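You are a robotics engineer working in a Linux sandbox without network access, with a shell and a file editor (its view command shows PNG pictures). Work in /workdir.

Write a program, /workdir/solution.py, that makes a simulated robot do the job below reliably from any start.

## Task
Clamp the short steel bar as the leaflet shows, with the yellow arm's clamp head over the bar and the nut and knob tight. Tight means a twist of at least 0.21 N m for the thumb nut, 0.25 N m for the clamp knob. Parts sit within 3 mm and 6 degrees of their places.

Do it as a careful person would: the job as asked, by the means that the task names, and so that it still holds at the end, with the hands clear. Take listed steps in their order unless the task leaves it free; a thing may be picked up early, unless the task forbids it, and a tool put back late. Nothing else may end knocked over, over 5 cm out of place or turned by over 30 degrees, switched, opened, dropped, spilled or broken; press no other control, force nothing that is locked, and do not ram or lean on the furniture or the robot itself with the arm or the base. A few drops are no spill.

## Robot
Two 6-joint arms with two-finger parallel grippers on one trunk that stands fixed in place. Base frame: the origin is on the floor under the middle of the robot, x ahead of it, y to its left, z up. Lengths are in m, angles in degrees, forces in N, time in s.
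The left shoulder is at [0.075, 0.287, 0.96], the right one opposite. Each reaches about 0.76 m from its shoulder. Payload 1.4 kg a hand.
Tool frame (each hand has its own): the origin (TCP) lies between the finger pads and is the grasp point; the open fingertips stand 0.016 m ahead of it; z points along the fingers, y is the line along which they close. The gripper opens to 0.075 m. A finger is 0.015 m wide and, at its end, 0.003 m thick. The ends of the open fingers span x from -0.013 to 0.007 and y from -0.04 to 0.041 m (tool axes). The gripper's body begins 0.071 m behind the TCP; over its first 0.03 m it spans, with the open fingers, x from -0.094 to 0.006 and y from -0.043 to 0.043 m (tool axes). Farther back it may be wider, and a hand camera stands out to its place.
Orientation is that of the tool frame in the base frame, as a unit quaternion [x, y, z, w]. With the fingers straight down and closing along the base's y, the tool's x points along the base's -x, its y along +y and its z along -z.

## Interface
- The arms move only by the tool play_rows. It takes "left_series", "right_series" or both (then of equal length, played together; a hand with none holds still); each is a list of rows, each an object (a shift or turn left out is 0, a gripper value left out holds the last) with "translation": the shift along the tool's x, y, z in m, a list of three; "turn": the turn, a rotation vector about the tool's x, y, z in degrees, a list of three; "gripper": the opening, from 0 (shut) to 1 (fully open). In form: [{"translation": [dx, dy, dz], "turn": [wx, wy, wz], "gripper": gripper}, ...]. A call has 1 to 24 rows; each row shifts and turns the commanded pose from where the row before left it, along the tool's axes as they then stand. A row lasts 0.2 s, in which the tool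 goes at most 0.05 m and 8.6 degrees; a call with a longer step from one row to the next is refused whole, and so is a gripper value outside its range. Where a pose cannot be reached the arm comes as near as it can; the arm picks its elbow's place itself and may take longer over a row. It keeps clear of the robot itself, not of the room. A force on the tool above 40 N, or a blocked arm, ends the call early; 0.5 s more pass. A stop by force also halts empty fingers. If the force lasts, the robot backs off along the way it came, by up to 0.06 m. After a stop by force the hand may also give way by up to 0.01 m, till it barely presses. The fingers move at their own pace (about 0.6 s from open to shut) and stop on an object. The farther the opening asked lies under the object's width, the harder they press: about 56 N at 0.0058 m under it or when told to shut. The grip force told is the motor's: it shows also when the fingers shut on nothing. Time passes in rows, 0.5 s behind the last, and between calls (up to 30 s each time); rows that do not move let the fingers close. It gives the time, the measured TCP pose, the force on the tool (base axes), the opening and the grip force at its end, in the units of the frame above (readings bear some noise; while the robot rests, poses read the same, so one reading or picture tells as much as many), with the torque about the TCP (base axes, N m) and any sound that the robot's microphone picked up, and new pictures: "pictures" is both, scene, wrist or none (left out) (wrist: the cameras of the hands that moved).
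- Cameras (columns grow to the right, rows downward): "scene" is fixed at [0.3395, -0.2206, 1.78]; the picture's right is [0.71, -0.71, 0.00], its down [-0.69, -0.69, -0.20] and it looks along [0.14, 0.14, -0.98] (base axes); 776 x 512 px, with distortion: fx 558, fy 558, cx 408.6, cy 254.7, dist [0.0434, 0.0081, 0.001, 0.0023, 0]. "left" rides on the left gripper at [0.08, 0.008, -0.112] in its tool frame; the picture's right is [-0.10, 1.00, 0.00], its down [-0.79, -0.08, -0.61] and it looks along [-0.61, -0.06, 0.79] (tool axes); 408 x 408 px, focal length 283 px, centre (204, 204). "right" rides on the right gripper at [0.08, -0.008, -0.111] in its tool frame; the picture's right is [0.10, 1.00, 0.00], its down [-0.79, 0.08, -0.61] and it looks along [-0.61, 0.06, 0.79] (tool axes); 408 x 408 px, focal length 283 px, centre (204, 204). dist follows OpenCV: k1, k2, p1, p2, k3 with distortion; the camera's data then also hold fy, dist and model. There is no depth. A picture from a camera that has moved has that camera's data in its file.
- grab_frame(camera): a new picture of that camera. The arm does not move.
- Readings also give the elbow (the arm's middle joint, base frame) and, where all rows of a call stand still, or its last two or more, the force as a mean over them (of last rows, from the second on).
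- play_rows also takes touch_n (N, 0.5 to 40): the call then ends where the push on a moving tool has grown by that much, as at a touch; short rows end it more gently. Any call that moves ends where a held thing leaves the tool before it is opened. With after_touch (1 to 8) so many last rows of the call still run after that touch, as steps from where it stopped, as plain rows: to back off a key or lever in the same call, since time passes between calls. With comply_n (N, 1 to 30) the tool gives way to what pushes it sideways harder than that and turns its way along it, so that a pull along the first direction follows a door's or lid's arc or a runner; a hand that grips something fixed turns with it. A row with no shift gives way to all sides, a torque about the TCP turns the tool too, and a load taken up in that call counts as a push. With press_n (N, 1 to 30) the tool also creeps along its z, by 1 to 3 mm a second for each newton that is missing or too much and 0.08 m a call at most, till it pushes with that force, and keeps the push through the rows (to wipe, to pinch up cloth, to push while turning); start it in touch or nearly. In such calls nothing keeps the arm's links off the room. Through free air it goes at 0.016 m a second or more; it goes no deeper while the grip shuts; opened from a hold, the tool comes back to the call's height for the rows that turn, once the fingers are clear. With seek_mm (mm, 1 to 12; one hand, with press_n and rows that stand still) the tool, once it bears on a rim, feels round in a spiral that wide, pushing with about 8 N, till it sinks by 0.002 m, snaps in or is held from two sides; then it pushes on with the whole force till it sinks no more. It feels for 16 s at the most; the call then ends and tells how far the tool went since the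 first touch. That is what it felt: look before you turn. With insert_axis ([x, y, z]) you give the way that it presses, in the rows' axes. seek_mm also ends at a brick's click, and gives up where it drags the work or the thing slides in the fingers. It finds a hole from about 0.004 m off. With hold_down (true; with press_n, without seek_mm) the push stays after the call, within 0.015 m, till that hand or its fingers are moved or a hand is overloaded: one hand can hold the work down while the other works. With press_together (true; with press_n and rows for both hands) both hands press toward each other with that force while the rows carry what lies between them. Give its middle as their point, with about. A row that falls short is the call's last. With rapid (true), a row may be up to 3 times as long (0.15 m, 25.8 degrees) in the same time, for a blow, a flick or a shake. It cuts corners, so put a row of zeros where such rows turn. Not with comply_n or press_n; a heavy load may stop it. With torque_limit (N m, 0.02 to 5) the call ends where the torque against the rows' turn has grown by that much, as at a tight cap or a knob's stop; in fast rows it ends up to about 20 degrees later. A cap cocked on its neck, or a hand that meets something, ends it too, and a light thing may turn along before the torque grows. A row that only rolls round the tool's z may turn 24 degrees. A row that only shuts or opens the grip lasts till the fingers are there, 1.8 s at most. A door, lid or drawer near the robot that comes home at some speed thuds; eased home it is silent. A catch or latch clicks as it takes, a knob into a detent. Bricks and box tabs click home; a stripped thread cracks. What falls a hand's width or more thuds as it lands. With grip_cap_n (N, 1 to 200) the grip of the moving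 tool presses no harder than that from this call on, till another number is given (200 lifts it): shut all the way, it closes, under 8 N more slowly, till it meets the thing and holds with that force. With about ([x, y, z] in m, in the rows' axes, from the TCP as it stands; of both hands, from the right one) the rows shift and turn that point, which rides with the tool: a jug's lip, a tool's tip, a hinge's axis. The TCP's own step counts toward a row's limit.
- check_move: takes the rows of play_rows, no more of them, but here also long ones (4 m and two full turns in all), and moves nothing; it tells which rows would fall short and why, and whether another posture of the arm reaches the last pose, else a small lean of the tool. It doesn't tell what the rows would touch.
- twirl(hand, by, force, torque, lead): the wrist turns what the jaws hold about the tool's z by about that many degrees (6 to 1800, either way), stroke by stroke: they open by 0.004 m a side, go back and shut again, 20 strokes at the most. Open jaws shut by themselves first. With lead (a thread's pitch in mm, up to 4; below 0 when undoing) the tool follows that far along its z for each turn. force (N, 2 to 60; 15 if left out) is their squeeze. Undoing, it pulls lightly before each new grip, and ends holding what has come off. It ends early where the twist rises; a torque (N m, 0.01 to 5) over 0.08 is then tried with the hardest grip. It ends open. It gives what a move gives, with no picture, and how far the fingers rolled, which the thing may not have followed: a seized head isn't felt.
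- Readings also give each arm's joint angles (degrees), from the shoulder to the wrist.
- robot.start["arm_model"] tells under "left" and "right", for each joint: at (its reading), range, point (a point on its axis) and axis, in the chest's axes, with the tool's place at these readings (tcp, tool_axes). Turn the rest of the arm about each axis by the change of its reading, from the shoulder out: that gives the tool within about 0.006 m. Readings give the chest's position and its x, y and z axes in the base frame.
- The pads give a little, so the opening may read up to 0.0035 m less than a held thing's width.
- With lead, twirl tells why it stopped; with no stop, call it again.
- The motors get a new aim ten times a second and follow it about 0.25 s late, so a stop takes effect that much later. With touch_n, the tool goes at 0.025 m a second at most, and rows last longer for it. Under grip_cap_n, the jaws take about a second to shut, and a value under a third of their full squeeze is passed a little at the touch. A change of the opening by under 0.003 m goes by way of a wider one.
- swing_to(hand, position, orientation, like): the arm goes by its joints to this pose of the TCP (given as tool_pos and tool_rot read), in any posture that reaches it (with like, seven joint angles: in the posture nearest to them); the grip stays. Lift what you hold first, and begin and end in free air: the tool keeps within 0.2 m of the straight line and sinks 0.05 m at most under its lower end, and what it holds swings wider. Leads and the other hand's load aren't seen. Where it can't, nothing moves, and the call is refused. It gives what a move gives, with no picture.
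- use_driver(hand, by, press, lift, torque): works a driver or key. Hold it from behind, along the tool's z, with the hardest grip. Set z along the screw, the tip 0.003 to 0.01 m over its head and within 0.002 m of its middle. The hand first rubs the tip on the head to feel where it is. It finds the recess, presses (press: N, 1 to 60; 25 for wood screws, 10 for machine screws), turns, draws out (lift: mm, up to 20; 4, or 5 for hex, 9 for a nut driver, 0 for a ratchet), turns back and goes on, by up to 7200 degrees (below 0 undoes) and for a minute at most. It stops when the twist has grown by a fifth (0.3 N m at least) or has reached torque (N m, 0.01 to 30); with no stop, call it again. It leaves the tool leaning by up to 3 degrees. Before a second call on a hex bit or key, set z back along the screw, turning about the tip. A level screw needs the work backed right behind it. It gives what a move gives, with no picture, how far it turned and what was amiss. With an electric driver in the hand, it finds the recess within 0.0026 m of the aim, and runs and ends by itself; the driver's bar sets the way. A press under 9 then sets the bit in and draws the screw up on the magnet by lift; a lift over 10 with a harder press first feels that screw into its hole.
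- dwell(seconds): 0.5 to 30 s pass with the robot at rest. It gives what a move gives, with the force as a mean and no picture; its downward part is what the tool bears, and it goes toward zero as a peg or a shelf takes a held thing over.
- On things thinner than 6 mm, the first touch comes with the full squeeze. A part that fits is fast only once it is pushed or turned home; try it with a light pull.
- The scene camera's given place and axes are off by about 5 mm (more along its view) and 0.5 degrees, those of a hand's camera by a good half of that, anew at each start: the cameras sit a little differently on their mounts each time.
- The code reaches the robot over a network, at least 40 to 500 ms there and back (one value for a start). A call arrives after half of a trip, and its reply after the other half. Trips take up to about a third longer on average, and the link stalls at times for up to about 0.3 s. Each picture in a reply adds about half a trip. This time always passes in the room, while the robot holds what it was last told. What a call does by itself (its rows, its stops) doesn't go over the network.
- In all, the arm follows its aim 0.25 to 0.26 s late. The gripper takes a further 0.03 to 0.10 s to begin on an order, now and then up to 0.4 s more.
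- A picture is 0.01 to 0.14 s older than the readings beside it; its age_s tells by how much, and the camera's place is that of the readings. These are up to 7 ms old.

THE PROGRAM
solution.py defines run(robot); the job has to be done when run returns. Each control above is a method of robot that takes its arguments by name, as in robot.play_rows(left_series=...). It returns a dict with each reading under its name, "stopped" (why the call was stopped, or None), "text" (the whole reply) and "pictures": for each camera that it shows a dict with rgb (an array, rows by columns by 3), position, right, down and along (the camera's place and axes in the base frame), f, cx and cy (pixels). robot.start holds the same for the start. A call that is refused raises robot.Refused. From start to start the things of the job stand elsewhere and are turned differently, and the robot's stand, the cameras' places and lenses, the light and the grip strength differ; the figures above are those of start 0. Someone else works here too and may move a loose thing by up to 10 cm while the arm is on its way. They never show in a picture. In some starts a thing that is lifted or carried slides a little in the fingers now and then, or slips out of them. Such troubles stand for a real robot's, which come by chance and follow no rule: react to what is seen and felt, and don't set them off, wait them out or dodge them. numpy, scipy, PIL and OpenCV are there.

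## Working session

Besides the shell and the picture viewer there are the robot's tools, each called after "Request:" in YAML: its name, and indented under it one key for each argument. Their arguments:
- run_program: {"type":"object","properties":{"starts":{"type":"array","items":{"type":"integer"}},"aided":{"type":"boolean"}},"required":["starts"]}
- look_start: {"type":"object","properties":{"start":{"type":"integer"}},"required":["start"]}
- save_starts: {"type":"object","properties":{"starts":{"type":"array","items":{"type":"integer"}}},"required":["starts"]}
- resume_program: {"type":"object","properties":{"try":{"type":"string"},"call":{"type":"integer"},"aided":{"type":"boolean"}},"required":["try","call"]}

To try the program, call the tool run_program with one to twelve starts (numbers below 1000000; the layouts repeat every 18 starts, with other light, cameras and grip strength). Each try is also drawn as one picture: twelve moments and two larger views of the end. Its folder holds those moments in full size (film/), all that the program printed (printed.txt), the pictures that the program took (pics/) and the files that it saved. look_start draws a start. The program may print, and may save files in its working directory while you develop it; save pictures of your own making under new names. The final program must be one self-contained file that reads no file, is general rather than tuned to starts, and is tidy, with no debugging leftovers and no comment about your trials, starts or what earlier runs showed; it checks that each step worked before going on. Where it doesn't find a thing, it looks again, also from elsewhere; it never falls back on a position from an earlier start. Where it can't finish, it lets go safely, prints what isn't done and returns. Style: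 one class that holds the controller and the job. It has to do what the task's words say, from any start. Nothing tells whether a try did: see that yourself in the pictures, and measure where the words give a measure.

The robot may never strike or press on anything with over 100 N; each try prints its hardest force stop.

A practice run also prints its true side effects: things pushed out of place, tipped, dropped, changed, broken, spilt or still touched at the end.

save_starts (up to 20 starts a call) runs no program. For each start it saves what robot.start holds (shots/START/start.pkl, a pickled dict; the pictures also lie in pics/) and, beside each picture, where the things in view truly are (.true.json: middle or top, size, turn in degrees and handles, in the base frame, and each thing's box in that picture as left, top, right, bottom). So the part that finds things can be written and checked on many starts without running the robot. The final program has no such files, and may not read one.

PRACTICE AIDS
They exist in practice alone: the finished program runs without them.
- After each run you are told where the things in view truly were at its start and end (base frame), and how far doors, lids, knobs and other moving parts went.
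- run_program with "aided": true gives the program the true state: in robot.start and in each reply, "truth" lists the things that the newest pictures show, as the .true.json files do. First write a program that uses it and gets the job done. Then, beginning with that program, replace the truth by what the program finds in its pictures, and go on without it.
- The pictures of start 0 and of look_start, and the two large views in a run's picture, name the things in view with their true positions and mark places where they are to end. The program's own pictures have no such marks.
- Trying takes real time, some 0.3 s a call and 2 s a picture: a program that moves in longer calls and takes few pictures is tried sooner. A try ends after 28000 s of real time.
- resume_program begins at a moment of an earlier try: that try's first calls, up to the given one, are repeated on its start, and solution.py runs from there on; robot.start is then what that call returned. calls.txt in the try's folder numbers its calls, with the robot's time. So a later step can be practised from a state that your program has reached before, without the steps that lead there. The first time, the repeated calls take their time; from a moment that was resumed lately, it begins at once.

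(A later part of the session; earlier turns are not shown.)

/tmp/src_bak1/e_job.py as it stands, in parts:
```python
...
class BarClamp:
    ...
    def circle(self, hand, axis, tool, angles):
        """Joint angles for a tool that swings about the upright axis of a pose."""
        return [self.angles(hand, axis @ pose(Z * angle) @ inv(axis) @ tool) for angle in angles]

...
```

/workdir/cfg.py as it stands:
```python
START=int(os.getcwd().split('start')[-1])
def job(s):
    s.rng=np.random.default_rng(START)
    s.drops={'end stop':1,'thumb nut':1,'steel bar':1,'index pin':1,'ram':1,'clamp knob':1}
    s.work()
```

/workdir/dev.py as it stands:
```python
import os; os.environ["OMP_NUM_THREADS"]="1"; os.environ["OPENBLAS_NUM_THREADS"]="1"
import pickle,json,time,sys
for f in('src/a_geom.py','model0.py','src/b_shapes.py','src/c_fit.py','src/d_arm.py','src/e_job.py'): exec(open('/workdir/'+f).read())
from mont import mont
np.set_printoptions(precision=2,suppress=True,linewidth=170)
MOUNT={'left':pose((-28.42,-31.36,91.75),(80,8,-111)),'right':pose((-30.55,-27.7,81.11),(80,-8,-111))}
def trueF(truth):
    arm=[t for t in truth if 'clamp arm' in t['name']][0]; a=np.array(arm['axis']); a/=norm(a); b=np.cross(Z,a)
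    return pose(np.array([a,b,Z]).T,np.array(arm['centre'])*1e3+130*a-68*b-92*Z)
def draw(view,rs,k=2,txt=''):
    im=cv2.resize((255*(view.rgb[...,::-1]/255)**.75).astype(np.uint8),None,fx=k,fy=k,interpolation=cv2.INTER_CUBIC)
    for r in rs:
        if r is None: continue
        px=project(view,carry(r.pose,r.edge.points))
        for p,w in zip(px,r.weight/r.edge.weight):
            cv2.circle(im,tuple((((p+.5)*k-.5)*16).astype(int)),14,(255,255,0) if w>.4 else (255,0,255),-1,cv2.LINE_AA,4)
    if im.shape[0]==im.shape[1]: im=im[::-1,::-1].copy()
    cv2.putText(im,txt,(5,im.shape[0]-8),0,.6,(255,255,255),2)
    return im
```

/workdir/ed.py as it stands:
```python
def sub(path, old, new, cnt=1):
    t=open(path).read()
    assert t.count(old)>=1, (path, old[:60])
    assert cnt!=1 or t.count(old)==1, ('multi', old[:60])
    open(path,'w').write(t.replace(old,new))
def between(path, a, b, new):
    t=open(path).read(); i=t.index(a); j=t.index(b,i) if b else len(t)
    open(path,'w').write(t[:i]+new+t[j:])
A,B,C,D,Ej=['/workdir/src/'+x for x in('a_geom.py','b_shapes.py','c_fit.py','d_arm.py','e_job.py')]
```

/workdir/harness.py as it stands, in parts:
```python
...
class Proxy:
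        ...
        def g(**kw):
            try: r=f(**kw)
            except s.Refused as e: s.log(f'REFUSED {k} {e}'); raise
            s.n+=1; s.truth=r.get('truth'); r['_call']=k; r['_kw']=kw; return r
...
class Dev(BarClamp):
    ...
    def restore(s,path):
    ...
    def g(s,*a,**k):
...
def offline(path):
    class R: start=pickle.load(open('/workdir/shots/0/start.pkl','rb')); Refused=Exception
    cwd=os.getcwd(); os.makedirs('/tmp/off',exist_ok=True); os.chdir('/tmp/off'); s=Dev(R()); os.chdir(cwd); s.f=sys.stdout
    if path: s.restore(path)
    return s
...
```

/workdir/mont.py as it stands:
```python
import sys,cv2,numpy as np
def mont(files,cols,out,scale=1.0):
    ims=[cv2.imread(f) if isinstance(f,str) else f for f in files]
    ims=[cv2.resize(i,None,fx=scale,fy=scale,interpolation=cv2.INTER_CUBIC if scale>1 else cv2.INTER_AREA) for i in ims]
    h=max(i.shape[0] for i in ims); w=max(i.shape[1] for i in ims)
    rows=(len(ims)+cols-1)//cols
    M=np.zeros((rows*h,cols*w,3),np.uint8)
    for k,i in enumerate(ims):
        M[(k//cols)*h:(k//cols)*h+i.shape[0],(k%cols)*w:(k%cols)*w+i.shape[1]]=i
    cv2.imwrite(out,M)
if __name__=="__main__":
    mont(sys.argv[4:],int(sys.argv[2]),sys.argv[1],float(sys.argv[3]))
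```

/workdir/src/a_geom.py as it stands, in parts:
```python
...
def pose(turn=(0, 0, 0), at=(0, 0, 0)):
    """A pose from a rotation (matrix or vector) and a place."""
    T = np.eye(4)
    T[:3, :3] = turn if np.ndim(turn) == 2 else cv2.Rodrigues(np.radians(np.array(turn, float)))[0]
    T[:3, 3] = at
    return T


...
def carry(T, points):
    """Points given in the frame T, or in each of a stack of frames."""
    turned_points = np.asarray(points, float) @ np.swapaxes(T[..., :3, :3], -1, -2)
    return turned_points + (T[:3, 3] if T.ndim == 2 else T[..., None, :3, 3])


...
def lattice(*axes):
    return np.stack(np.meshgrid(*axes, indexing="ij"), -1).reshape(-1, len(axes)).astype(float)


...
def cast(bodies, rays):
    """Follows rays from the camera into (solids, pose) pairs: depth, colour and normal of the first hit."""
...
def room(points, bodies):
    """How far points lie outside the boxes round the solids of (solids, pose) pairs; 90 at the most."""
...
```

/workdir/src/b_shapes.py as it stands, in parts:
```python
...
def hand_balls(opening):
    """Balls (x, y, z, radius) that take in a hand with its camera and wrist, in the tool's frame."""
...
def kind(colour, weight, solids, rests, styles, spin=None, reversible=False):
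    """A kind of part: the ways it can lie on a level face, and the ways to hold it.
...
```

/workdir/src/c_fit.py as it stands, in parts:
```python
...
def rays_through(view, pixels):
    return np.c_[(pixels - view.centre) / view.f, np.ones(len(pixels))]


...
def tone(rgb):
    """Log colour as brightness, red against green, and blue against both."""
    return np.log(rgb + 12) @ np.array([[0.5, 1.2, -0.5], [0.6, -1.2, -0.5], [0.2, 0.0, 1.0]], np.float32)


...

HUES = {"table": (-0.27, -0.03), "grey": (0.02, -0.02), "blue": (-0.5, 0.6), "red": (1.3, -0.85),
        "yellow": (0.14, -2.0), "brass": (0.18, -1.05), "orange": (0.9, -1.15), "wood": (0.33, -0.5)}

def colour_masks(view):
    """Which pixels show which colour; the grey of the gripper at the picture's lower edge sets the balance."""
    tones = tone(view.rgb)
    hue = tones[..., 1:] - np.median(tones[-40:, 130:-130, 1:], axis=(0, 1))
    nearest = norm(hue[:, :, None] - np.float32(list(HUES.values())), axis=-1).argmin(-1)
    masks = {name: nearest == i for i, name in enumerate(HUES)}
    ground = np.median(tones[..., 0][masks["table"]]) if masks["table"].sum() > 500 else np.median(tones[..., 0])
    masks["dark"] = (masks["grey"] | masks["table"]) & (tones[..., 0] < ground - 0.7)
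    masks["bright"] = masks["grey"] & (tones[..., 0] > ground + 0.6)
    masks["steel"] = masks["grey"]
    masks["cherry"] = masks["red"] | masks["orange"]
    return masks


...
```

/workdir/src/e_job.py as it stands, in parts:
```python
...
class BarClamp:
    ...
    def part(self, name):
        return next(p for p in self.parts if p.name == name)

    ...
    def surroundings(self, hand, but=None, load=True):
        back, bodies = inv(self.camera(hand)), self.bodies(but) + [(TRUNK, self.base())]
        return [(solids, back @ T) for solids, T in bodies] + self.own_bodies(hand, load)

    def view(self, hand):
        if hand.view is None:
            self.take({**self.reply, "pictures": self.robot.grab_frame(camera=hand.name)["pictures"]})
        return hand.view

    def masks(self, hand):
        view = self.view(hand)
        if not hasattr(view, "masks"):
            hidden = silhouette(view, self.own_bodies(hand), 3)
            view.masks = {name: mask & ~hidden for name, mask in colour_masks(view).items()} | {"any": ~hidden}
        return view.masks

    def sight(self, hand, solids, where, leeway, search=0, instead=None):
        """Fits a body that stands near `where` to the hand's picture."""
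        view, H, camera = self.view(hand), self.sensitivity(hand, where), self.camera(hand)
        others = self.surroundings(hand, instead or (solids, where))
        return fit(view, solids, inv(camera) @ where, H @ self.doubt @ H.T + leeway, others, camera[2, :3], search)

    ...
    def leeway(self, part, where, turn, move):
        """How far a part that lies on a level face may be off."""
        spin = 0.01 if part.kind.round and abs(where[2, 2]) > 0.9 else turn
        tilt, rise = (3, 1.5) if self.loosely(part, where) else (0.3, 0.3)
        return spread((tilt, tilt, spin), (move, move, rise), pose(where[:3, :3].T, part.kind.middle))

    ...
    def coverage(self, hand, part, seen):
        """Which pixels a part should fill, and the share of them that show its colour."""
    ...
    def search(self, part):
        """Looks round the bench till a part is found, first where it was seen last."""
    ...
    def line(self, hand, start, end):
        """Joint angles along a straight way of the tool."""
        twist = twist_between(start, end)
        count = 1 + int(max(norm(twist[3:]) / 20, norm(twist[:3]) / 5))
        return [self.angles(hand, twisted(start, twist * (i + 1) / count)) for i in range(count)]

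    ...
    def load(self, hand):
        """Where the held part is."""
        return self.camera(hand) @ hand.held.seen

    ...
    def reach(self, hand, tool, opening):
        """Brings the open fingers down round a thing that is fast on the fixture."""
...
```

```bash
cd /workdir; D=runs/038_start11 W=175 ./o ">install end stop" 75; D=runs/038_start12 W=175 ./o ">install end stop" 60
```

```text
runs/038_start11
>install end stop <0.0 -94.0 12.0 y0 t0> fn 0 @82
 >search end stop @82
 >plan end stop <0.0 -94.0 12.0 y0 t0> 0 22 @82
 <plan move(left lean-20 w64 cost6.5 to<-135.0 -75.0 12.1 y-90 t0> relay) 4.1s
 >pick end stop move(left lean-20 w64 cost6.5 to<-135.0 -75.0 12.1 y-90 t0> relay) @82
  travel @83 left <-370.1 -59.3 70.1 y-159 t20> True
   sight_fixture False @83 0.0s
    = end stop <-362.3 -60.9 0.0 y21 t0> up0 sh0.46 cov0.70 ev37 true [-360.5  -57.9   13. ] y21 t0 err [-1.8 -3.   0.1]
  settle True @84 [ 0.6 -0.2  1.4]
  sight_fixture False @85 0.0s
  track end stop False @85 0.5s
 <pick False 2.3s
 >search end stop @86
  >look_at [-362.3  -60.9    0. ] 300 skip=0 @86
   travel @87 left <-343.0 -65.4 173.7 y-173 t10> True
     fix fit(0.63 61) tool moved [1.  1.  0.2]
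  >look_at [-310 -110    0] 300 skip=0 @87
   travel @88 left <-322.6 -115.7 174.2 y174 t0> True
     fix fit(0.63 94) tool moved [-1.5  1.  -1.2]
  >look_at [-310    0    0] 300 skip=0 @88
   travel @89 left <-319.0 -10.4 174.2 y-161 t0> True
     fix fit(0.54 120) tool moved [ 0.2 -0.1  0.1]
     = end stop <-361.9 -59.3 0.0 y21 t0> up0 sh0.64 cov0.85 ev70 true [-360.5  -57.9   13. ] y21 t0 err [-1.4 -1.4  0.1]
 >plan end stop <0.0 -94.0 12.0 y0 t0> 0 22 @89
 <plan move(right lean-20 w64 cost7.9 to<-73.7 -64.3 13.2 y30 t5> relay) 4.1s
 >pick end stop move(right lean-20 w64 cost7.9 to<-73.7 -64.3 13.2 y30 t5> relay) @89
    travel @90 left <-468.0 148.3 285.8 y-111 t12> True
  travel @91 right <-360.7 -58.8 70.1 y-159 t20> True
   sight_fixture False @91 0.0s
   track end stop False @91 0.3s
 <pick False 1.5s
 >search end stop @92
  >look_at [-361.9  -59.3    0. ] 300 skip=0 @92
   travel @93 right <-298.1 -91.9 159.7 y-20 t20> True
    sight_fixture False @93 0.0s
     = end stop <-365.6 -58.9 0.0 y21 t0> up0 sh0.52 cov0.84 ev48 true [-360.5  -57.9   13. ] y21 t0 err [-5.1 -1.   0.1]
 >plan end stop <0.0 -94.0 12.0 y0 t0> 0 22 @93
 <plan move(left lean-30 w64 cost11.1 to<-135.0 -75.0 12.1 y-90 t0> relay) 4.0s
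 >pick end stop move(left lean-30 w64 cost11.1 to<-135.0 -75.0 12.1 y-90 t0> relay) @93
    travel @94 right <101.0 -418.5 285.3 y-159 t6> True
  travel @95 left <-363.1 -57.9 69.7 y-159 t30> True
   sight_fixture False @95 0.0s
   track end stop False @95 0.3s
 <pick False 1.3s
 >search end stop @96
  >look_at [-365.6  -58.9    0. ] 300 skip=0 @96
   travel @97 left <-346.4 -63.4 173.7 y-173 t10> True
     fix fit(0.58 55) tool moved [0.8 0.2 0.3]
  >look_at [-310 -110    0] 300 skip=0 @97
   travel @98 left <-322.6 -115.6 174.2 y174 t0> True
     fix fit(0.62 94) tool moved [-0.5  0.3 -0.5]
  >look_at [-310    0    0] 300 skip=0 @98
   travel @99 left <-319.1 -10.4 174.2 y-161 t0> True
     fix fit(0.54 118) tool moved [0.  0.1 0. ]
     = end stop <-361.8 -59.2 0.0 y21 t0> up0 sh0.58 cov0.85 ev65 true [-360.5  -57.9   13. ] y21 t0 err [-1.2 -1.3  0.1]
 >plan end stop <0.0 -94.0 12.0 y0 t0> 0 22 @99
 <plan move(left lean-40 w28 cost12.9 to<-135.0 -75.0 12.1 y0 t0> relay) 3.9s
 >pick end stop move(left lean-40 w28 cost12.9 to<-135.0 -75.0 12.1 y0 t0> relay) @99
   #100 left hand out of reach, approached as far as the arm can: row 16 (row 16: the arm would meet the robot's body; short by 0.041 m and 0.0 degrees)
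    #101 swing_to  <-371.4 -42.2 130.5 y-69 t40> F [ 0.5 -0.1  0.5] w49.8  
  travel @101 left <-368.9 -40.5 69.1 y-69 t40> False
    fix fit(0.56 59) tool moved [1.2 0.5 0.6]
   track end stop False @102 0.2s
 <pick False 1.4s
 >search end stop @103
  >look_at [-361.8  -59.2    0. ] 300 skip=0 @103
   travel @104 left <-342.5 -63.9 173.7 y-173 t10> True
     fix fit(0.61 56) tool moved [0.5 0.1 0.2]
  >look_at [-310 -110    0] 300 skip=0 @104
   travel @105 left <-322.6 -115.6 174.2 y174 t0> True
     fix fit(0.62 92) tool moved [-0.4 -0.  -0.3]
  >look_at [-310    0    0] 300 skip=0 @105
   travel @106 left <-319.1 -10.4 174.2 y-161 t0> True
     fix fit(0.53 119) tool moved [0.  0.  0.1]
     = end stop <-361.9 -59.0 0.0 y21 t0> up0 sh0.58 cov0.85 ev66 true [-360.5  -57.9   13. ] y21 t0 err [-1.4 -1.1  0.1]
runs/038_start12
>install end stop <0.0 -94.0 12.0 y0 t0> fn 0 @79
 >search end stop @79
 >plan end stop <0.0 -94.0 12.0 y0 t0> 0 22 @79
 <plan move(left lean-20 w64 cost5.8 to<-244.3 -108.7 1.2 y60 t5> relay) 4.3s
 >pick end stop move(left lean-20 w64 cost5.8 to<-244.3 -108.7 1.2 y60 t5> relay) @79
    travel @80 right <45.9 -411.9 284.1 y-157 t4> True
  travel @81 left <-399.3 -54.7 70.1 y-111 t20> True
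   sight_fixture False @81 0.0s
   track end stop False @81 0.4s
 <pick False 1.4s
 >search end stop @82
  >look_at [-399.8  -56.     0. ] 300 skip=0 @82
   travel @83 left <-380.6 -63.4 173.9 y-177 t10> True
     fix fit(0.64 36) tool moved [ 1.2 -0.4  1.1]
  >look_at [-310 -110    0] 300 skip=0 @83
   travel @84 left <-322.8 -116.3 174.5 y171 t0> True
     fix fit(0.72 101) tool moved [-0.3 -0.  -0.3]
  >look_at [-310    0    0] 300 skip=0 @84
   travel @85 left <-319.4 -10.8 174.5 y-167 t0> True
     fix fit(0.68 92) tool moved [-0.4 -0.8 -0.4]
  >look_at [-310  120    0] 300 skip=0 @85
   travel @86 left <-315.0 106.6 174.5 y-146 t0> True
     fix fit(0.58 107) tool moved [-0.3 -0.3 -0.9]
  >look_at [ -60 -110    0] 300 skip=0 @86
   travel @87 left <-131.1 -112.4 160.0 y175 t20> True
     fix fit(0.68 266) tool moved [-0.3 -0.4 -0.6]
  >look_at [-60   0   0] 300 skip=0 @87
   travel @88 left <-130.7 7.6 160.0 y167 t20> True
     fix fit(0.61 421) tool moved [-0.8  1.3 -0.5]
  >look_at [-60 120   0] 300 skip=0 @88
   travel @89 left <-130.7 112.2 160.0 y180 t20> True
     fix fit(0.66 385) tool moved [-0.4 -0.5  0.2]
  >look_at [ 200 -110    0] 300 skip=0 @89
     travel @90 left <-511.0 145.4 283.2 y-114 t6> True
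   travel @91 right <145.2 -156.4 159.6 y-134 t20> True
     fix fit(0.64 65) tool moved [ 0.6 -0.1  0.3]
  >look_at [200   0   0] 300 skip=0 @91
   travel @92 right <135.7 -74.4 144.7 y-126 t30> True
     fix fit(0.61 70) tool moved [-0.4  0.2 -0. ]
  >look_at [200 120   0] 300 skip=0 @92
   travel @93 right <131.5 19.1 125.5 y-121 t40> True
     fix fit(0.60 76) tool moved [0.  0.2 0.2]
  >look_at [-399.8  -56.     0. ] 340 skip=3 @93
   travel @94 right <-376.1 -113.2 204.9 y-61 t10> True
    sight_fixture False @94 0.0s
     = end stop <-393.2 -57.2 0.0 y69 t0> up0 sh0.56 cov0.73 ev42 true [-393.   -56.5   13. ] y69 t0 err [-0.2 -0.7  0.1]
 <search None 9.4s
 >plan end stop <0.0 -94.0 12.0 y0 t0> 0 22 @94
 <plan move(left lean-40 w64 cost9.2 to<-165.0 -55.0 12.1 y-90 t0> relay) 12.3s
 >pick end stop move(left lean-40 w64 cost9.2 to<-165.0 -55.0 12.1 y-90 t0> relay) @94
    travel @95 right <46.7 -413.0 284.5 y-157 t4> True
  travel @96 left <-391.8 -53.5 69.1 y-111 t40> True
   sight_fixture False @96 0.0s
  track end stop False @96 0.9s
 <pick False 1.7s
 >search end stop @97
  >look_at [-393.2  -57.2    0. ] 300 skip=0 @97
   travel @98 left <-374.0 -64.5 173.9 y-177 t10> True
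     fix fit(0.62 39) tool moved [ 0.4 -0.1  0.4]
     = end stop <-382.2 -48.5 32.0 y-21 t90> up90 sh0.52 cov0.84 ev26 true [-393.   -56.5   13. ] y69 t0 err [ 6.2 -4.2 19. ]
```

```bash
cd /workdir; a=runs/038_start11/dbg; b=runs/038_start12/dbg; python3 mont.py v/a.png 4 0.5 $a/0083l.jpg $a/0085l.jpg $a/0087l.jpg $a/0091r.jpg $b/0081l.jpg $b/0083l.jpg $b/0084l.jpg $b/0098l.jpg
```

```text
(no output)
```

View /workdir/v/a.png

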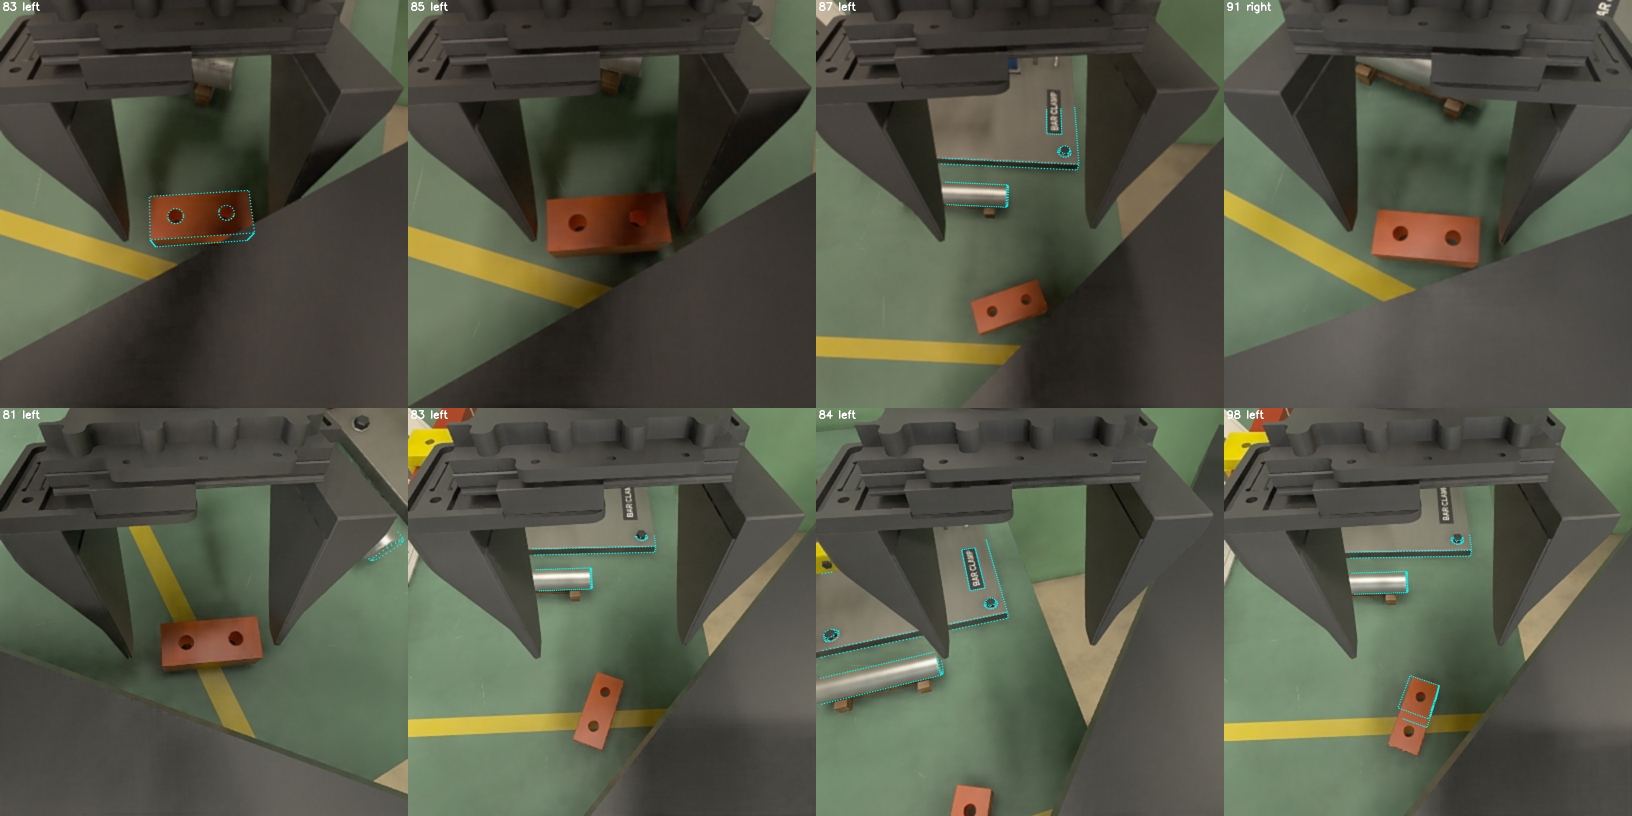

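```bash
cd /workdir; cat > t26.py <<'E'
from harness import *
for c,truth in (('038_start11/ck/v0083l',(-360.5,-57.9,21)),('038_start11/ck/v0085l',(-360.5,-57.9,21)),('038_start11/ck/v0087l',(-360.5,-57.9,21)),('038_start11/ck/v0091r',(-360.5,-57.9,21)),('038_start12/ck/v0081l',(-393,-56.5,69)),('038_start12/ck/v0083l',(-393,-56.5,69)),('038_start12/ck/v0098l',(-393,-56.5,69))):
    s=offline('runs/'+c+'.pkl'); h=s.hands[c[-1]=='r']; p=s.part('end stop'); w=pose(Z*truth[2],(*truth[:2],0)); p.pose=w
    f=s.sight(h,p.kind.solids,w,s.leeway(p,w,4,6),3); cov=s.coverage(h,p,f.pose); m=s.masks(h)
    t=tone(h.view.rgb); hue=t[...,1:]-np.median(t[-40:,130:-130,1:],axis=(0,1))
    print(c,'share %.2f cover %.2f clear %.2f'%(f.share,cov.share,cov.clear),{k:round(float(v[cov.rows,cov.columns].mean()),2) for k,v in m.items() if k in('red','orange','wood','any')},np.median(hue[cov.rows,cov.columns],0),np.median(t[-40:,130:-130,1:],axis=(0,1)),np.median(h.view.rgb[cov.rows,cov.columns],0), 'astray',p.astray)
E
python3 t26.py
```

```text
038_start11/ck/v0083l share 0.46 cover 0.70 clear 0.96 {'red': 0.12, 'orange': 0.67, 'wood': 0.15, 'any': 1.0} [ 0.9  -0.86] [ 0.09 -0.15] [70.31 28.39  9.25] astray False
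038_start11/ck/v0085l share 0.52 cover 0.49 clear 0.95 {'red': 0.19, 'orange': 0.51, 'wood': 0.28, 'any': 1.0} [ 0.85 -0.73] [ 0.09 -0.15] [60.69 22.95  7.95] astray False
038_start11/ck/v0087l share 0.46 cover 0.56 clear 0.95 {'red': 0.0, 'orange': 0.53, 'wood': 0.45, 'any': 1.0} [ 0.79 -0.69] [ 0.09 -0.14] [115.41  49.44  25.84] astray False
038_start11/ck/v0091r share 0.52 cover 0.32 clear 0.95 {'red': 0.02, 'orange': 0.32, 'wood': 0.65, 'any': 1.0} [ 0.74 -0.62] [ 0.04 -0.09] [147.12  69.12  41.84] astray False
038_start12/ck/v0081l share 0.45 cover 0.20 clear 0.95 {'red': 0.04, 'orange': 0.19, 'wood': 0.72, 'any': 1.0} [ 0.69 -0.56] [ 0.03 -0.11] [104.06  50.88  30.69] astray False
038_start12/ck/v0083l share 0.49 cover 0.43 clear 0.93 {'red': 0.01, 'orange': 0.39, 'wood': 0.59, 'any': 1.0} [ 0.73 -0.64] [ 0.02 -0.09] [144.88  66.69  37.97] astray False
038_start12/ck/v0098l share 0.56 cover 0.57 clear 0.90 {'red': 0.01, 'orange': 0.52, 'wood': 0.46, 'any': 1.0} [ 0.78 -0.7 ] [ 0.02 -0.08] [144.25  65.56  36.19] astray True
```

```bash
cd /workdir; cat > t27.py <<'E'
from harness import *
import glob,collections
s=offline(None); s.log=lambda *a:None
out=collections.defaultdict(list); rng=np.random.default_rng(0)
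runs={}
for d in sorted(glob.glob('runs/03[3-8]_*')):
    n=len(glob.glob(d+'/ck/v*.pkl')); k=d.split('start')[1]
    if n>runs.get(k,(0,))[0]: runs[k]=(n,d)
for k,(n,d) in runs.items():
    cks=sorted(glob.glob(d+'/ck/v*.pkl'))
    for c in cks[::max(1,len(cks)//70)]:
        try: s.restore(c)
        except Exception as e: print(c,e); break
        h=s.hands[c[-5]=='r']
        if not len(s.frame) or not h.placed: continue
        v=h.view; t=tone(v.rgb); hue=np.dstack([t[...,1:]-np.median(t[-40:,130:-130,1:],axis=(0,1)),t[...,0]])
        px=lattice(range(2,408,5),range(2,408,5)); bs=s.surroundings(h)
        _,col,_=cast(bs,rays_through(v,px)); G=col.reshape(82,82)
        for name in set(col):
            m=cv2.erode((G==name).astype(np.uint8),np.ones((3,3))).ravel()>0
            if m.sum()>=4:
                q=px[m].astype(int); val=hue[q[:,1],q[:,0]]; out[name].append((int(k),c,val[rng.integers(len(val),size=30)]))
pickle.dump(dict(out),open('hues.pkl','wb'))
E
time python3 t27.py; cat > t28.py <<'E'
import pickle,numpy as np,cv2
o=pickle.load(open('hues.pkl','rb'))
C={'':(0,120,0),'plate':(128,128,128),'red':(0,0,200),'yellow':(0,220,220),'dark':(0,0,0),'steel':(200,150,150),'wood':(40,80,130),'blue':(255,0,0),'orange':(0,140,255),'brass':(200,0,200),'cherry':(150,100,255)}
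im=np.full((1000,1000,3),255,np.uint8)
P=lambda h:(int(400+h[0]*280),int(300-h[1]*280))
for x in np.arange(-1,2.1,.5): cv2.line(im,P((x,-2.5)),P((x,1)),(220,220,220)); cv2.putText(im,str(x),P((x,1)),0,.4,(0,0,0))
for y in np.arange(-2.5,1.1,.5): cv2.line(im,P((-1.4,y)),P((2.2,y)),(220,220,220)); cv2.putText(im,str(y),P((-1.4,y)),0,.4,(0,0,0))
for k,c in C.items():
    for st,_,v in o[k]: cv2.circle(im,P(np.median(v,0)),2,c,-1)
    print(repr(k),len(o[k]),sorted(set(x[0] for x in o[k])))
cv2.imwrite('v/a.png',im)
E
python3 t28.py
```

```text
'' 1109 [1, 2, 3, 4, 5, 8, 9, 10, 11, 12, 13, 14, 16, 19]
'plate' 930 [1, 2, 3, 4, 5, 8, 9, 10, 11, 12, 13, 14, 16, 19]
'red' 587 [1, 2, 3, 4, 5, 8, 9, 10, 11, 12, 13, 14, 16, 19]
'yellow' 490 [1, 2, 3, 4, 5, 8, 9, 10, 11, 12, 13, 14, 16, 19]
'dark' 623 [1, 2, 3, 4, 5, 8, 9, 10, 11, 12, 13, 14, 16, 19]
'steel' 715 [1, 2, 3, 4, 5, 8, 9, 10, 11, 12, 13, 14, 16, 19]
'wood' 351 [1, 2, 3, 4, 5, 8, 9, 10, 11, 12, 13, 14, 16, 19]
'blue' 645 [1, 2, 3, 4, 5, 8, 9, 10, 11, 12, 13, 14, 16, 19]
'orange' 458 [1, 2, 3, 4, 5, 8, 9, 10, 11, 12, 13, 14, 16, 19]
'brass' 221 [1, 2, 3, 4, 5, 8, 9, 10, 11, 12, 14, 16, 19]
'cherry' 235 [1, 2, 3, 4, 5, 8, 9, 10, 12, 13, 14, 16, 19]
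real	2m16.099s
user	2m3.215s
sys	0m2.450s
```

View /workdir/v/a.png

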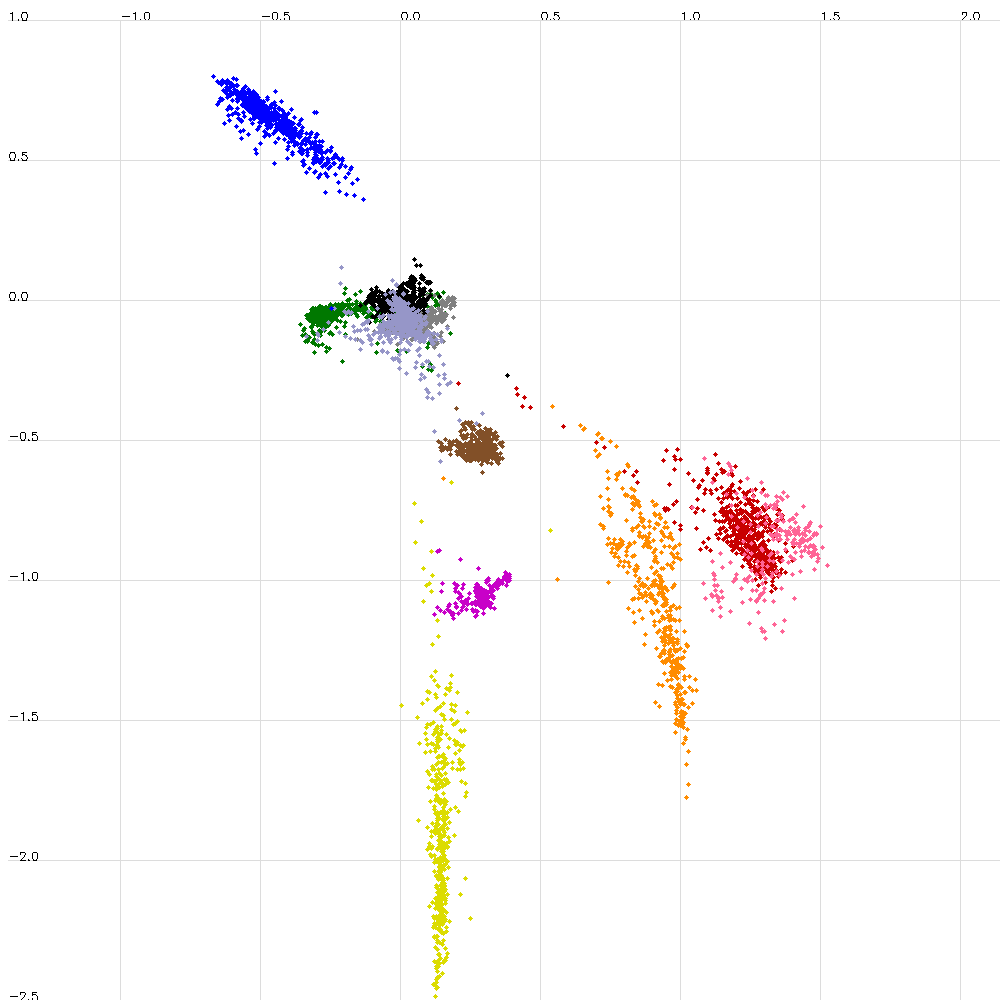

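```bash
cd /workdir; python3 - <<'E'
from ed import *
between(C,"HUES = {","def colour_masks",'''# Ranges of red against green and of blue against both.  They overlap, since gloss washes each paint toward grey.
HUES = {"table": (-0.6, -0.125, -0.35, 0.2), "grey": (-0.125, 0.3, -0.35, 0.25), "blue": (-2, 0, 0.2, 2),
        "red": (0.6, 3, -1.2, 0), "cherry": (0.6, 3, -2, 0), "orange": (0.46, 1.2, -3, -0.25),
        "yellow": (-0.2, 0.5, -4, -0.9), "brass": (-0.05, 0.6, -1.5, -0.72), "wood": (0.02, 0.55, -0.8, -0.28)}


''')
sub(C,'''    hue = tones[..., 1:] - np.median(tones[-40:, 130:-130, 1:], axis=(0, 1))
    nearest = norm(hue[:, :, None] - np.float32(list(HUES.values())), axis=-1).argmin(-1)
    masks = {name: nearest == i for i, name in enumerate(HUES)}
''','''    red, blue = np.moveaxis(tones[..., 1:] - np.median(tones[-40:, 130:-130, 1:], axis=(0, 1)), 2, 0)
    masks = {name: (a < red) & (red <= b) & (c < blue) & (blue <= d) for name, (a, b, c, d) in HUES.items()}
''')
sub(C,'''    masks["cherry"] = masks["red"] | masks["orange"]
''','')
E
python3 t26.py; grep -n "colour_masks\|guess_fixture" t*.py | head; D=runs/038_start5 W=175 ./o "FORCED DROP thumb" 40;  D=runs/038_start5 W=175 ./o "left the\|held thing left" 50
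```

```text
038_start11/ck/v0083l share 0.46 cover 0.88 clear 0.96 {'red': 0.85, 'orange': 0.85, 'wood': 0.06, 'any': 1.0} [ 0.9  -0.86] [ 0.09 -0.15] [70.31 28.39  9.25] astray False
038_start11/ck/v0085l share 0.52 cover 0.91 clear 0.95 {'red': 0.86, 'orange': 0.88, 'wood': 0.1, 'any': 1.0} [ 0.85 -0.73] [ 0.09 -0.15] [60.69 22.95  7.95] astray False
038_start11/ck/v0087l share 0.46 cover 0.96 clear 0.95 {'red': 0.85, 'orange': 0.91, 'wood': 0.11, 'any': 1.0} [ 0.79 -0.69] [ 0.09 -0.14] [115.41  49.44  25.84] astray False
038_start11/ck/v0091r share 0.52 cover 0.92 clear 0.95 {'red': 0.86, 'orange': 0.91, 'wood': 0.08, 'any': 1.0} [ 0.74 -0.62] [ 0.04 -0.09] [147.12  69.12  41.84] astray False
038_start12/ck/v0081l share 0.45 cover 0.89 clear 0.95 {'red': 0.67, 'orange': 0.85, 'wood': 0.16, 'any': 1.0} [ 0.69 -0.56] [ 0.03 -0.11] [104.06  50.88  30.69] astray False
038_start12/ck/v0083l share 0.49 cover 0.97 clear 0.93 {'red': 0.78, 'orange': 0.91, 'wood': 0.1, 'any': 1.0} [ 0.73 -0.64] [ 0.02 -0.09] [144.88  66.69  37.97] astray False
038_start12/ck/v0098l share 0.56 cover 0.97 clear 0.90 {'red': 0.84, 'orange': 0.91, 'wood': 0.1, 'any': 1.0} [ 0.78 -0.7 ] [ 0.02 -0.08] [144.25  65.56  36.19] astray True
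t8.py:10:    t=time.time(); m=colour_masks(v); hid=silhouette(v,hand); m={k:a&~hid for k,a in m.items()}; cam=shift(z=-740)@v.told
t8.py:11:    sc,P=guess_fixture(v,m,cam); t=time.time()-t
runs/038_start5
    FORCED DROP thumb nut <172.7 15.0 99.4 y164 t0>
    #185 play_rows {'grip_cap_n': 200} <170.9 8.1 116.6 y-106 t45> F [-0.3  0.2 -0.5] w75.0  
    fix fit(0.50 86) tool moved [0.4 0.4 0.3]
  >search thumb nut @186
   >look_at [172.7  15.    0. ] 300 skip=0 @186
    travel @187 right <117.6 -66.8 144.5 y-119 t30> True
      fix fit(0.63 131) tool moved [ 0.  -0.2 -0.3]
   >look_at [200   0   0] 300 skip=0 @187
    travel @188 right <140.6 -78.7 144.5 y-122 t30> True
      fix fit(0.59 88) tool moved [-0.5  0.5  0.2]
   >look_at [200 120   0] 300 skip=0 @188
    travel @189 right <137.6 15.0 125.3 y-117 t40> True
      fix fit(0.62 78) tool moved [-0.1  0.2  0.3]
   >look_at [ 200 -110    0] 300 skip=0 @189
    travel @190 right <148.4 -160.4 159.4 y-129 t20> True
      fix fit(0.64 99) tool moved [-0.1 -0.2  0. ]
   >look_at [-60   0   0] 300 skip=0 @190
    travel @191 right <-75.2 -70.5 159.4 y-96 t20> True
      fix fit(0.62 270) tool moved [-0.6 -0.5 -0.3]
      = thumb nut <297.3 262.5 0.0 y0 t0> up0 sh0.51 cov0.69 ev5 true [295.7 261.7   8. ] y133 t0 err [ 1.6  0.7 -0.5]
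  <search None 5.7s
  >plan thumb nut <0.0 -110.0 45.4 y0 t0> 80 22 @191
  >plan thumb nut <0.0 -110.0 45.4 y0 t0> 80 15 @191
  >rake thumb nut @191
   >rake_plan thumb nut @191
Trouble no hand can take the thumb nut to its place
>stand_clear @191
 #193 play_rows {'grip_cap_n': 200} <-73.7 -68.9 160.9 y-97 t20> F [1.6 1.3 1.2] w75.0  
  fix fit(0.61 298) tool moved [ 0.1 -0.3 -0.1]
  travel @195 right <96.9 -411.3 285.4 y-161 t5> True
=== CHECKPOINT end call 195 clock 426.5 cpu 101
runs/038_start5
   #72 play_rows  <-211.2 40.3 179.2 y-38 t25> F [-6.8 -8.2 -3. ] w0.0 stopped in row 9 (right hand): the held thing left the tool; the commanded pose is now the measured one 
    #73 swing_to  <-211.0 40.9 177.3 y-38 t25> F [-2.8 -2.8 -1.8] w0.0  
   #74 play_rows {'grip_cap_n': 200} <-210.9 40.2 177.5 y-38 t25> F [0.6 0.6 0.2] w75.1  
   fix fit(0.51 73) tool moved [ 2.5  1.7 -0.4]
   = vee block <-308.5 31.6 -0.5 y161 t0> up0 sh0.67 cov0.97 ev53 true [-306.8   31.2   15. ] y-19 t0 err [-1.7  0.3 -0.3]
 >search vee block @75
 >plan vee block <0.0 -38.0 12.0 y0 t0> 0 22 @75
 <plan move(left lean20 w25 cost3.0 to<0.0 -38.0 12.0 y0 t0> direct) 0.2s
 >pick vee block move(left lean20 w25 cost3.0 to<0.0 -38.0 12.0 y0 t0> direct) @75
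    travel @76 right <96.9 -412.0 285.5 y-161 t5> True
  travel @77 left <-325.6 37.6 69.5 y161 t20> True
    fix fit(0.50 50) tool moved [-0.  -1.2 -1.5]
    = vee block <-306.7 30.3 -0.5 y161 t0> up0 sh0.55 cov0.99 ev56 true [-306.8   31.2   15. ] y-19 t0 err [ 0.1 -0.9 -0.3]
  settle True @78 [-1.3 -1.1  1.7]
   fix fit(0.58 38) tool moved [ 0.1 -0.6 -0. ]
    = vee block <-307.0 29.5 -0.5 y161 t0> up0 sh0.67 cov0.98 ev60 true [-306.8   31.2   15. ] y-19 t0 err [-0.2 -1.7 -0.3]
  settle True @80 [-0.6 -0.9  0.9]
  sight_fixture False @81 0.2s
    = vee block <-306.9 29.2 -0.5 y161 t0> up0 sh0.64 cov0.97 ev54 true [-306.8   31.2   15. ] y-19 t0 err [-0.1 -2.1 -0.3]
  settle True @81 [-0.4 -0.5  0.6]
  #82 play_rows {'grip_cap_n': 200} <-325.1 34.3 24.5 y160 t20> F [-0.9  1.1  2.2] w24.8  
  >lift left @82
    load <-307.3 28.0 44.1 y-20 t0> inhand [-0.1  0.5  0.   0.9 -0.4  0.3] w24.8 true [-308.2   29.8   59. ] y-19 t0 err [ 1.  -1.8  0.3]
  <lift True 0.3s
 <pick True 4.2s
 >insert left <0.0 -38.0 12.0 y0 t0> mouths=[4.5] short=0 @83
  travel @84 left <-19.3 -37.6 63.0 y180 t20> True
   fix fit(0.59 192) tool moved [-0.8  0.3 -0.6]
   load <-2.9 -42.6 38.0 y-1 t3> inhand [-0.1  3.6 -0.  -0.6 -0.4 -0.3] w24.8 true [ -2.  -41.6  53. ] y0 t2 err [-0.  -1.   0.2]
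  >poise left <0.0 -38.0 19.5 y0 t0> @84
   settle True @89 [-1.  -1.  -0.9]
    fix fit(0.55 158) tool moved [-0.1 -0.5 -0.2]
    load <-0.8 -39.2 18.1 y-0 t0> inhand [-0.1  3.5  0.  -0.6 -0.4 -0.4] w24.8 true [ -0.6 -38.8  33. ] y0 t1 err [-0.2 -0.4  0.3]
   settle True @98 [-0.4 -0.2 -0.1]
  >sink left <0.0 -38.0 12.0 y0 t0> 4.50 @98
   scrub True 0 steps @99 depth 2.1 [-0.7 -0.6  0.8]
   >bear left <-0.7 -38.6 12.0 y0 t0> @99
     fix fit(0.54 149) tool moved [-0.1  0.6  0.3]
     load <-0.1 -38.3 12.4 y0 t0> inhand [-0.1  3.6 -0.  -0.6 -0.4 -0.3] w24.8 true [ -0.6 -37.4  27. ] y0 t1 err [ 0.5 -0.9  0.6]
  <sink <-0.1 -38.3 12.0 y0 t0> 0.4s
 #103 play_rows {'grip_cap_n': 200} <-19.4 -39.4 37.2 y180 t24> F [-1.3  2.  -0.3] w42.9  
  fix fit(0.59 210) tool moved [-0.1 -0.7 -0. ]
 >confirm left vee block <0.0 -38.0 12.0 y0 t0> @104
  sits True @104 fit(0.59 62) [ 0.2 -0.3  0.1 -1.4 -0.2  0.5] true [ -0.6 -37.4  27. ] y0 t0 err [ 0.6 -0.6  0.2]
 <confirm True 0.5s
<install None 13.4s
=== CHECKPOINT near_vee_block_in_its_pocket call 104 clock 219.9 cpu 43
>install end stop <0.0 -94.0 12.0 y0 t0> fn 0 @104
 >search end stop @104
 >plan end stop <0.0 -94.0 12.0 y0 t0> 0 22 @104awk: warning: escape sequence `\|' treated as plain `|'
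```

```bash
cd /workdir; cat > t29.py <<'E'
from harness import *
import re,glob
for f in sorted(glob.glob('runs/0[23]*/replies.txt')):
    for blk in open(f).read().split('\n# '):
        m=re.search(r'(left|right) hand out of reach.*',blk)
        if m and 'body' in m.group(0):
            h=m.group(1); g=lambda k:json.loads(re.search(h+'_'+k+r': (\[.*?\])',blk).group(1))
            T=pose(Rotation.from_quat(g('tool_rot')).as_matrix(),1000*np.array(g('tool_pos'))); balls=hand_balls(75); pts=carry(T,balls[:,:3]); d=room(pts,[(TRUNK,np.eye(4))])-balls[:,3]
            print(f[5:16],blk[:4],h[0],T[:3,3].round(),'z',T[:3,2].round(2),'x',T[:3,0].round(2),'gap %.0f'%d.min(),balls[d.argmin()].round(),pts[d.argmin()].round(),g('joint angles'),m.group(0)[-34:])
E
python3 t29.py | cut -c1-260; grep -l check_move *.py runs/*/calls.txt 2>/dev/null | head
```

```text
033_start2/ 6 pl l [200.  96. 818.] z [-0.3  -0.17 -0.94] x [-0.78 -0.53  0.34] gap 14 [ 4. 39. 15.  2.] [171. 124. 806.] [34.1, 18.7, 0.0, 130.0, 40.5, 72.0, 66.5] ; short by 0.01 m and 0.0 degrees)
034_start2/ 6 pl l [201.  95. 821.] z [-0.3  -0.18 -0.94] x [-0.78 -0.53  0.35] gap 14 [ 4. 39. 15.  2.] [171. 123. 809.] [34.1, 18.2, 0.0, 129.9, 40.9, 71.7, 66.7]  short by 0.013 m and 0.0 degrees)
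038_start11 100  l [202. 199. 874.] z [-0.35 -0.56 -0.75] x [-0.25 -0.72  0.65] gap 7 [-4. 39. 15.  2.] [162. 210. 864.] [-6.5, 11.8, 0.0, 138.6, 58.2, 58.9, 53.3]  short by 0.041 m and 0.0 degrees)
038_start11 116  r [190. 192. 876.] z [-0.25  0.13 -0.96] x [-0.87  0.4   0.28] gap 10 [  4. -39.  15.   2.] [166. 160. 863.] [65.1, 59.0, 0.0, 44.4, 75.9, 73.5, 89.8]  short by 0.041 m and 0.0 degrees)
038_start11 119  r [190. 192. 874.] z [-0.25  0.13 -0.96] x [-0.87  0.4   0.28] gap 9 [  4. -39.  15.   2.] [166. 161. 860.] [65.1, 59.0, 0.0, 44.9, 75.3, 73.5, 89.7]  short by 0.004 m and 0.0 degrees)
038_start11 121  r [189. 192. 874.] z [-0.25  0.13 -0.96] x [-0.87  0.39  0.28] gap 9 [  4. -39.  15.   2.] [166. 161. 860.] [65.2, 59.0, 0.0, 44.9, 75.3, 73.5, 89.8]  short by 0.034 m and 1.0 degrees)
038_start11 131  l [200. 200. 874.] z [-0.35 -0.56 -0.75] x [-0.25 -0.72  0.65] gap 6 [-4. 39. 15.  2.] [161. 211. 864.] [-6.8, 11.9, 0.0, 138.7, 58.4, 59.0, 52.8]  short by 0.039 m and 0.0 degrees)
038_start11 144  r [196. 184. 875.] z [-0.46  0.23 -0.86] x [-0.78  0.36  0.52] gap 13 [  4. -39.  15.   2.] [170. 154. 864.] [60.1, 60.0, 0.0, 49.0, 73.3, 59.1, 84.2]  short by 0.038 m and 0.0 degrees)
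038_start11 149  r [188. 192. 881.] z [-0.25  0.14 -0.96] x [-0.87  0.39  0.29] gap 11 [  4. -39.  15.   2.] [165. 160. 867.] [65.2, 58.0, 0.0, 45.4, 75.5, 73.4, 89.9]  short by 0.004 m and 0.0 degrees)
038_start11 152  r [188. 191. 875.] z [-0.25  0.13 -0.96] x [-0.87  0.4   0.28] gap 8 [  4. -39.  15.   2.] [164. 160. 861.] [65.2, 58.0, 0.0, 46.7, 74.4, 73.4, 89.9]  short by 0.004 m and 0.0 degrees)
038_start11 154  r [187. 191. 873.] z [-0.25  0.13 -0.96] x [-0.87  0.4   0.29] gap 7 [  4. -39.  15.   2.] [164. 159. 860.] [65.3, 58.0, 0.0, 47.1, 74.1, 73.4, 90.0]  short by 0.033 m and 1.0 degrees)
runs/006_start6/calls.txt
runs/015_start0/calls.txt
runs/030_start13/calls.txt
```

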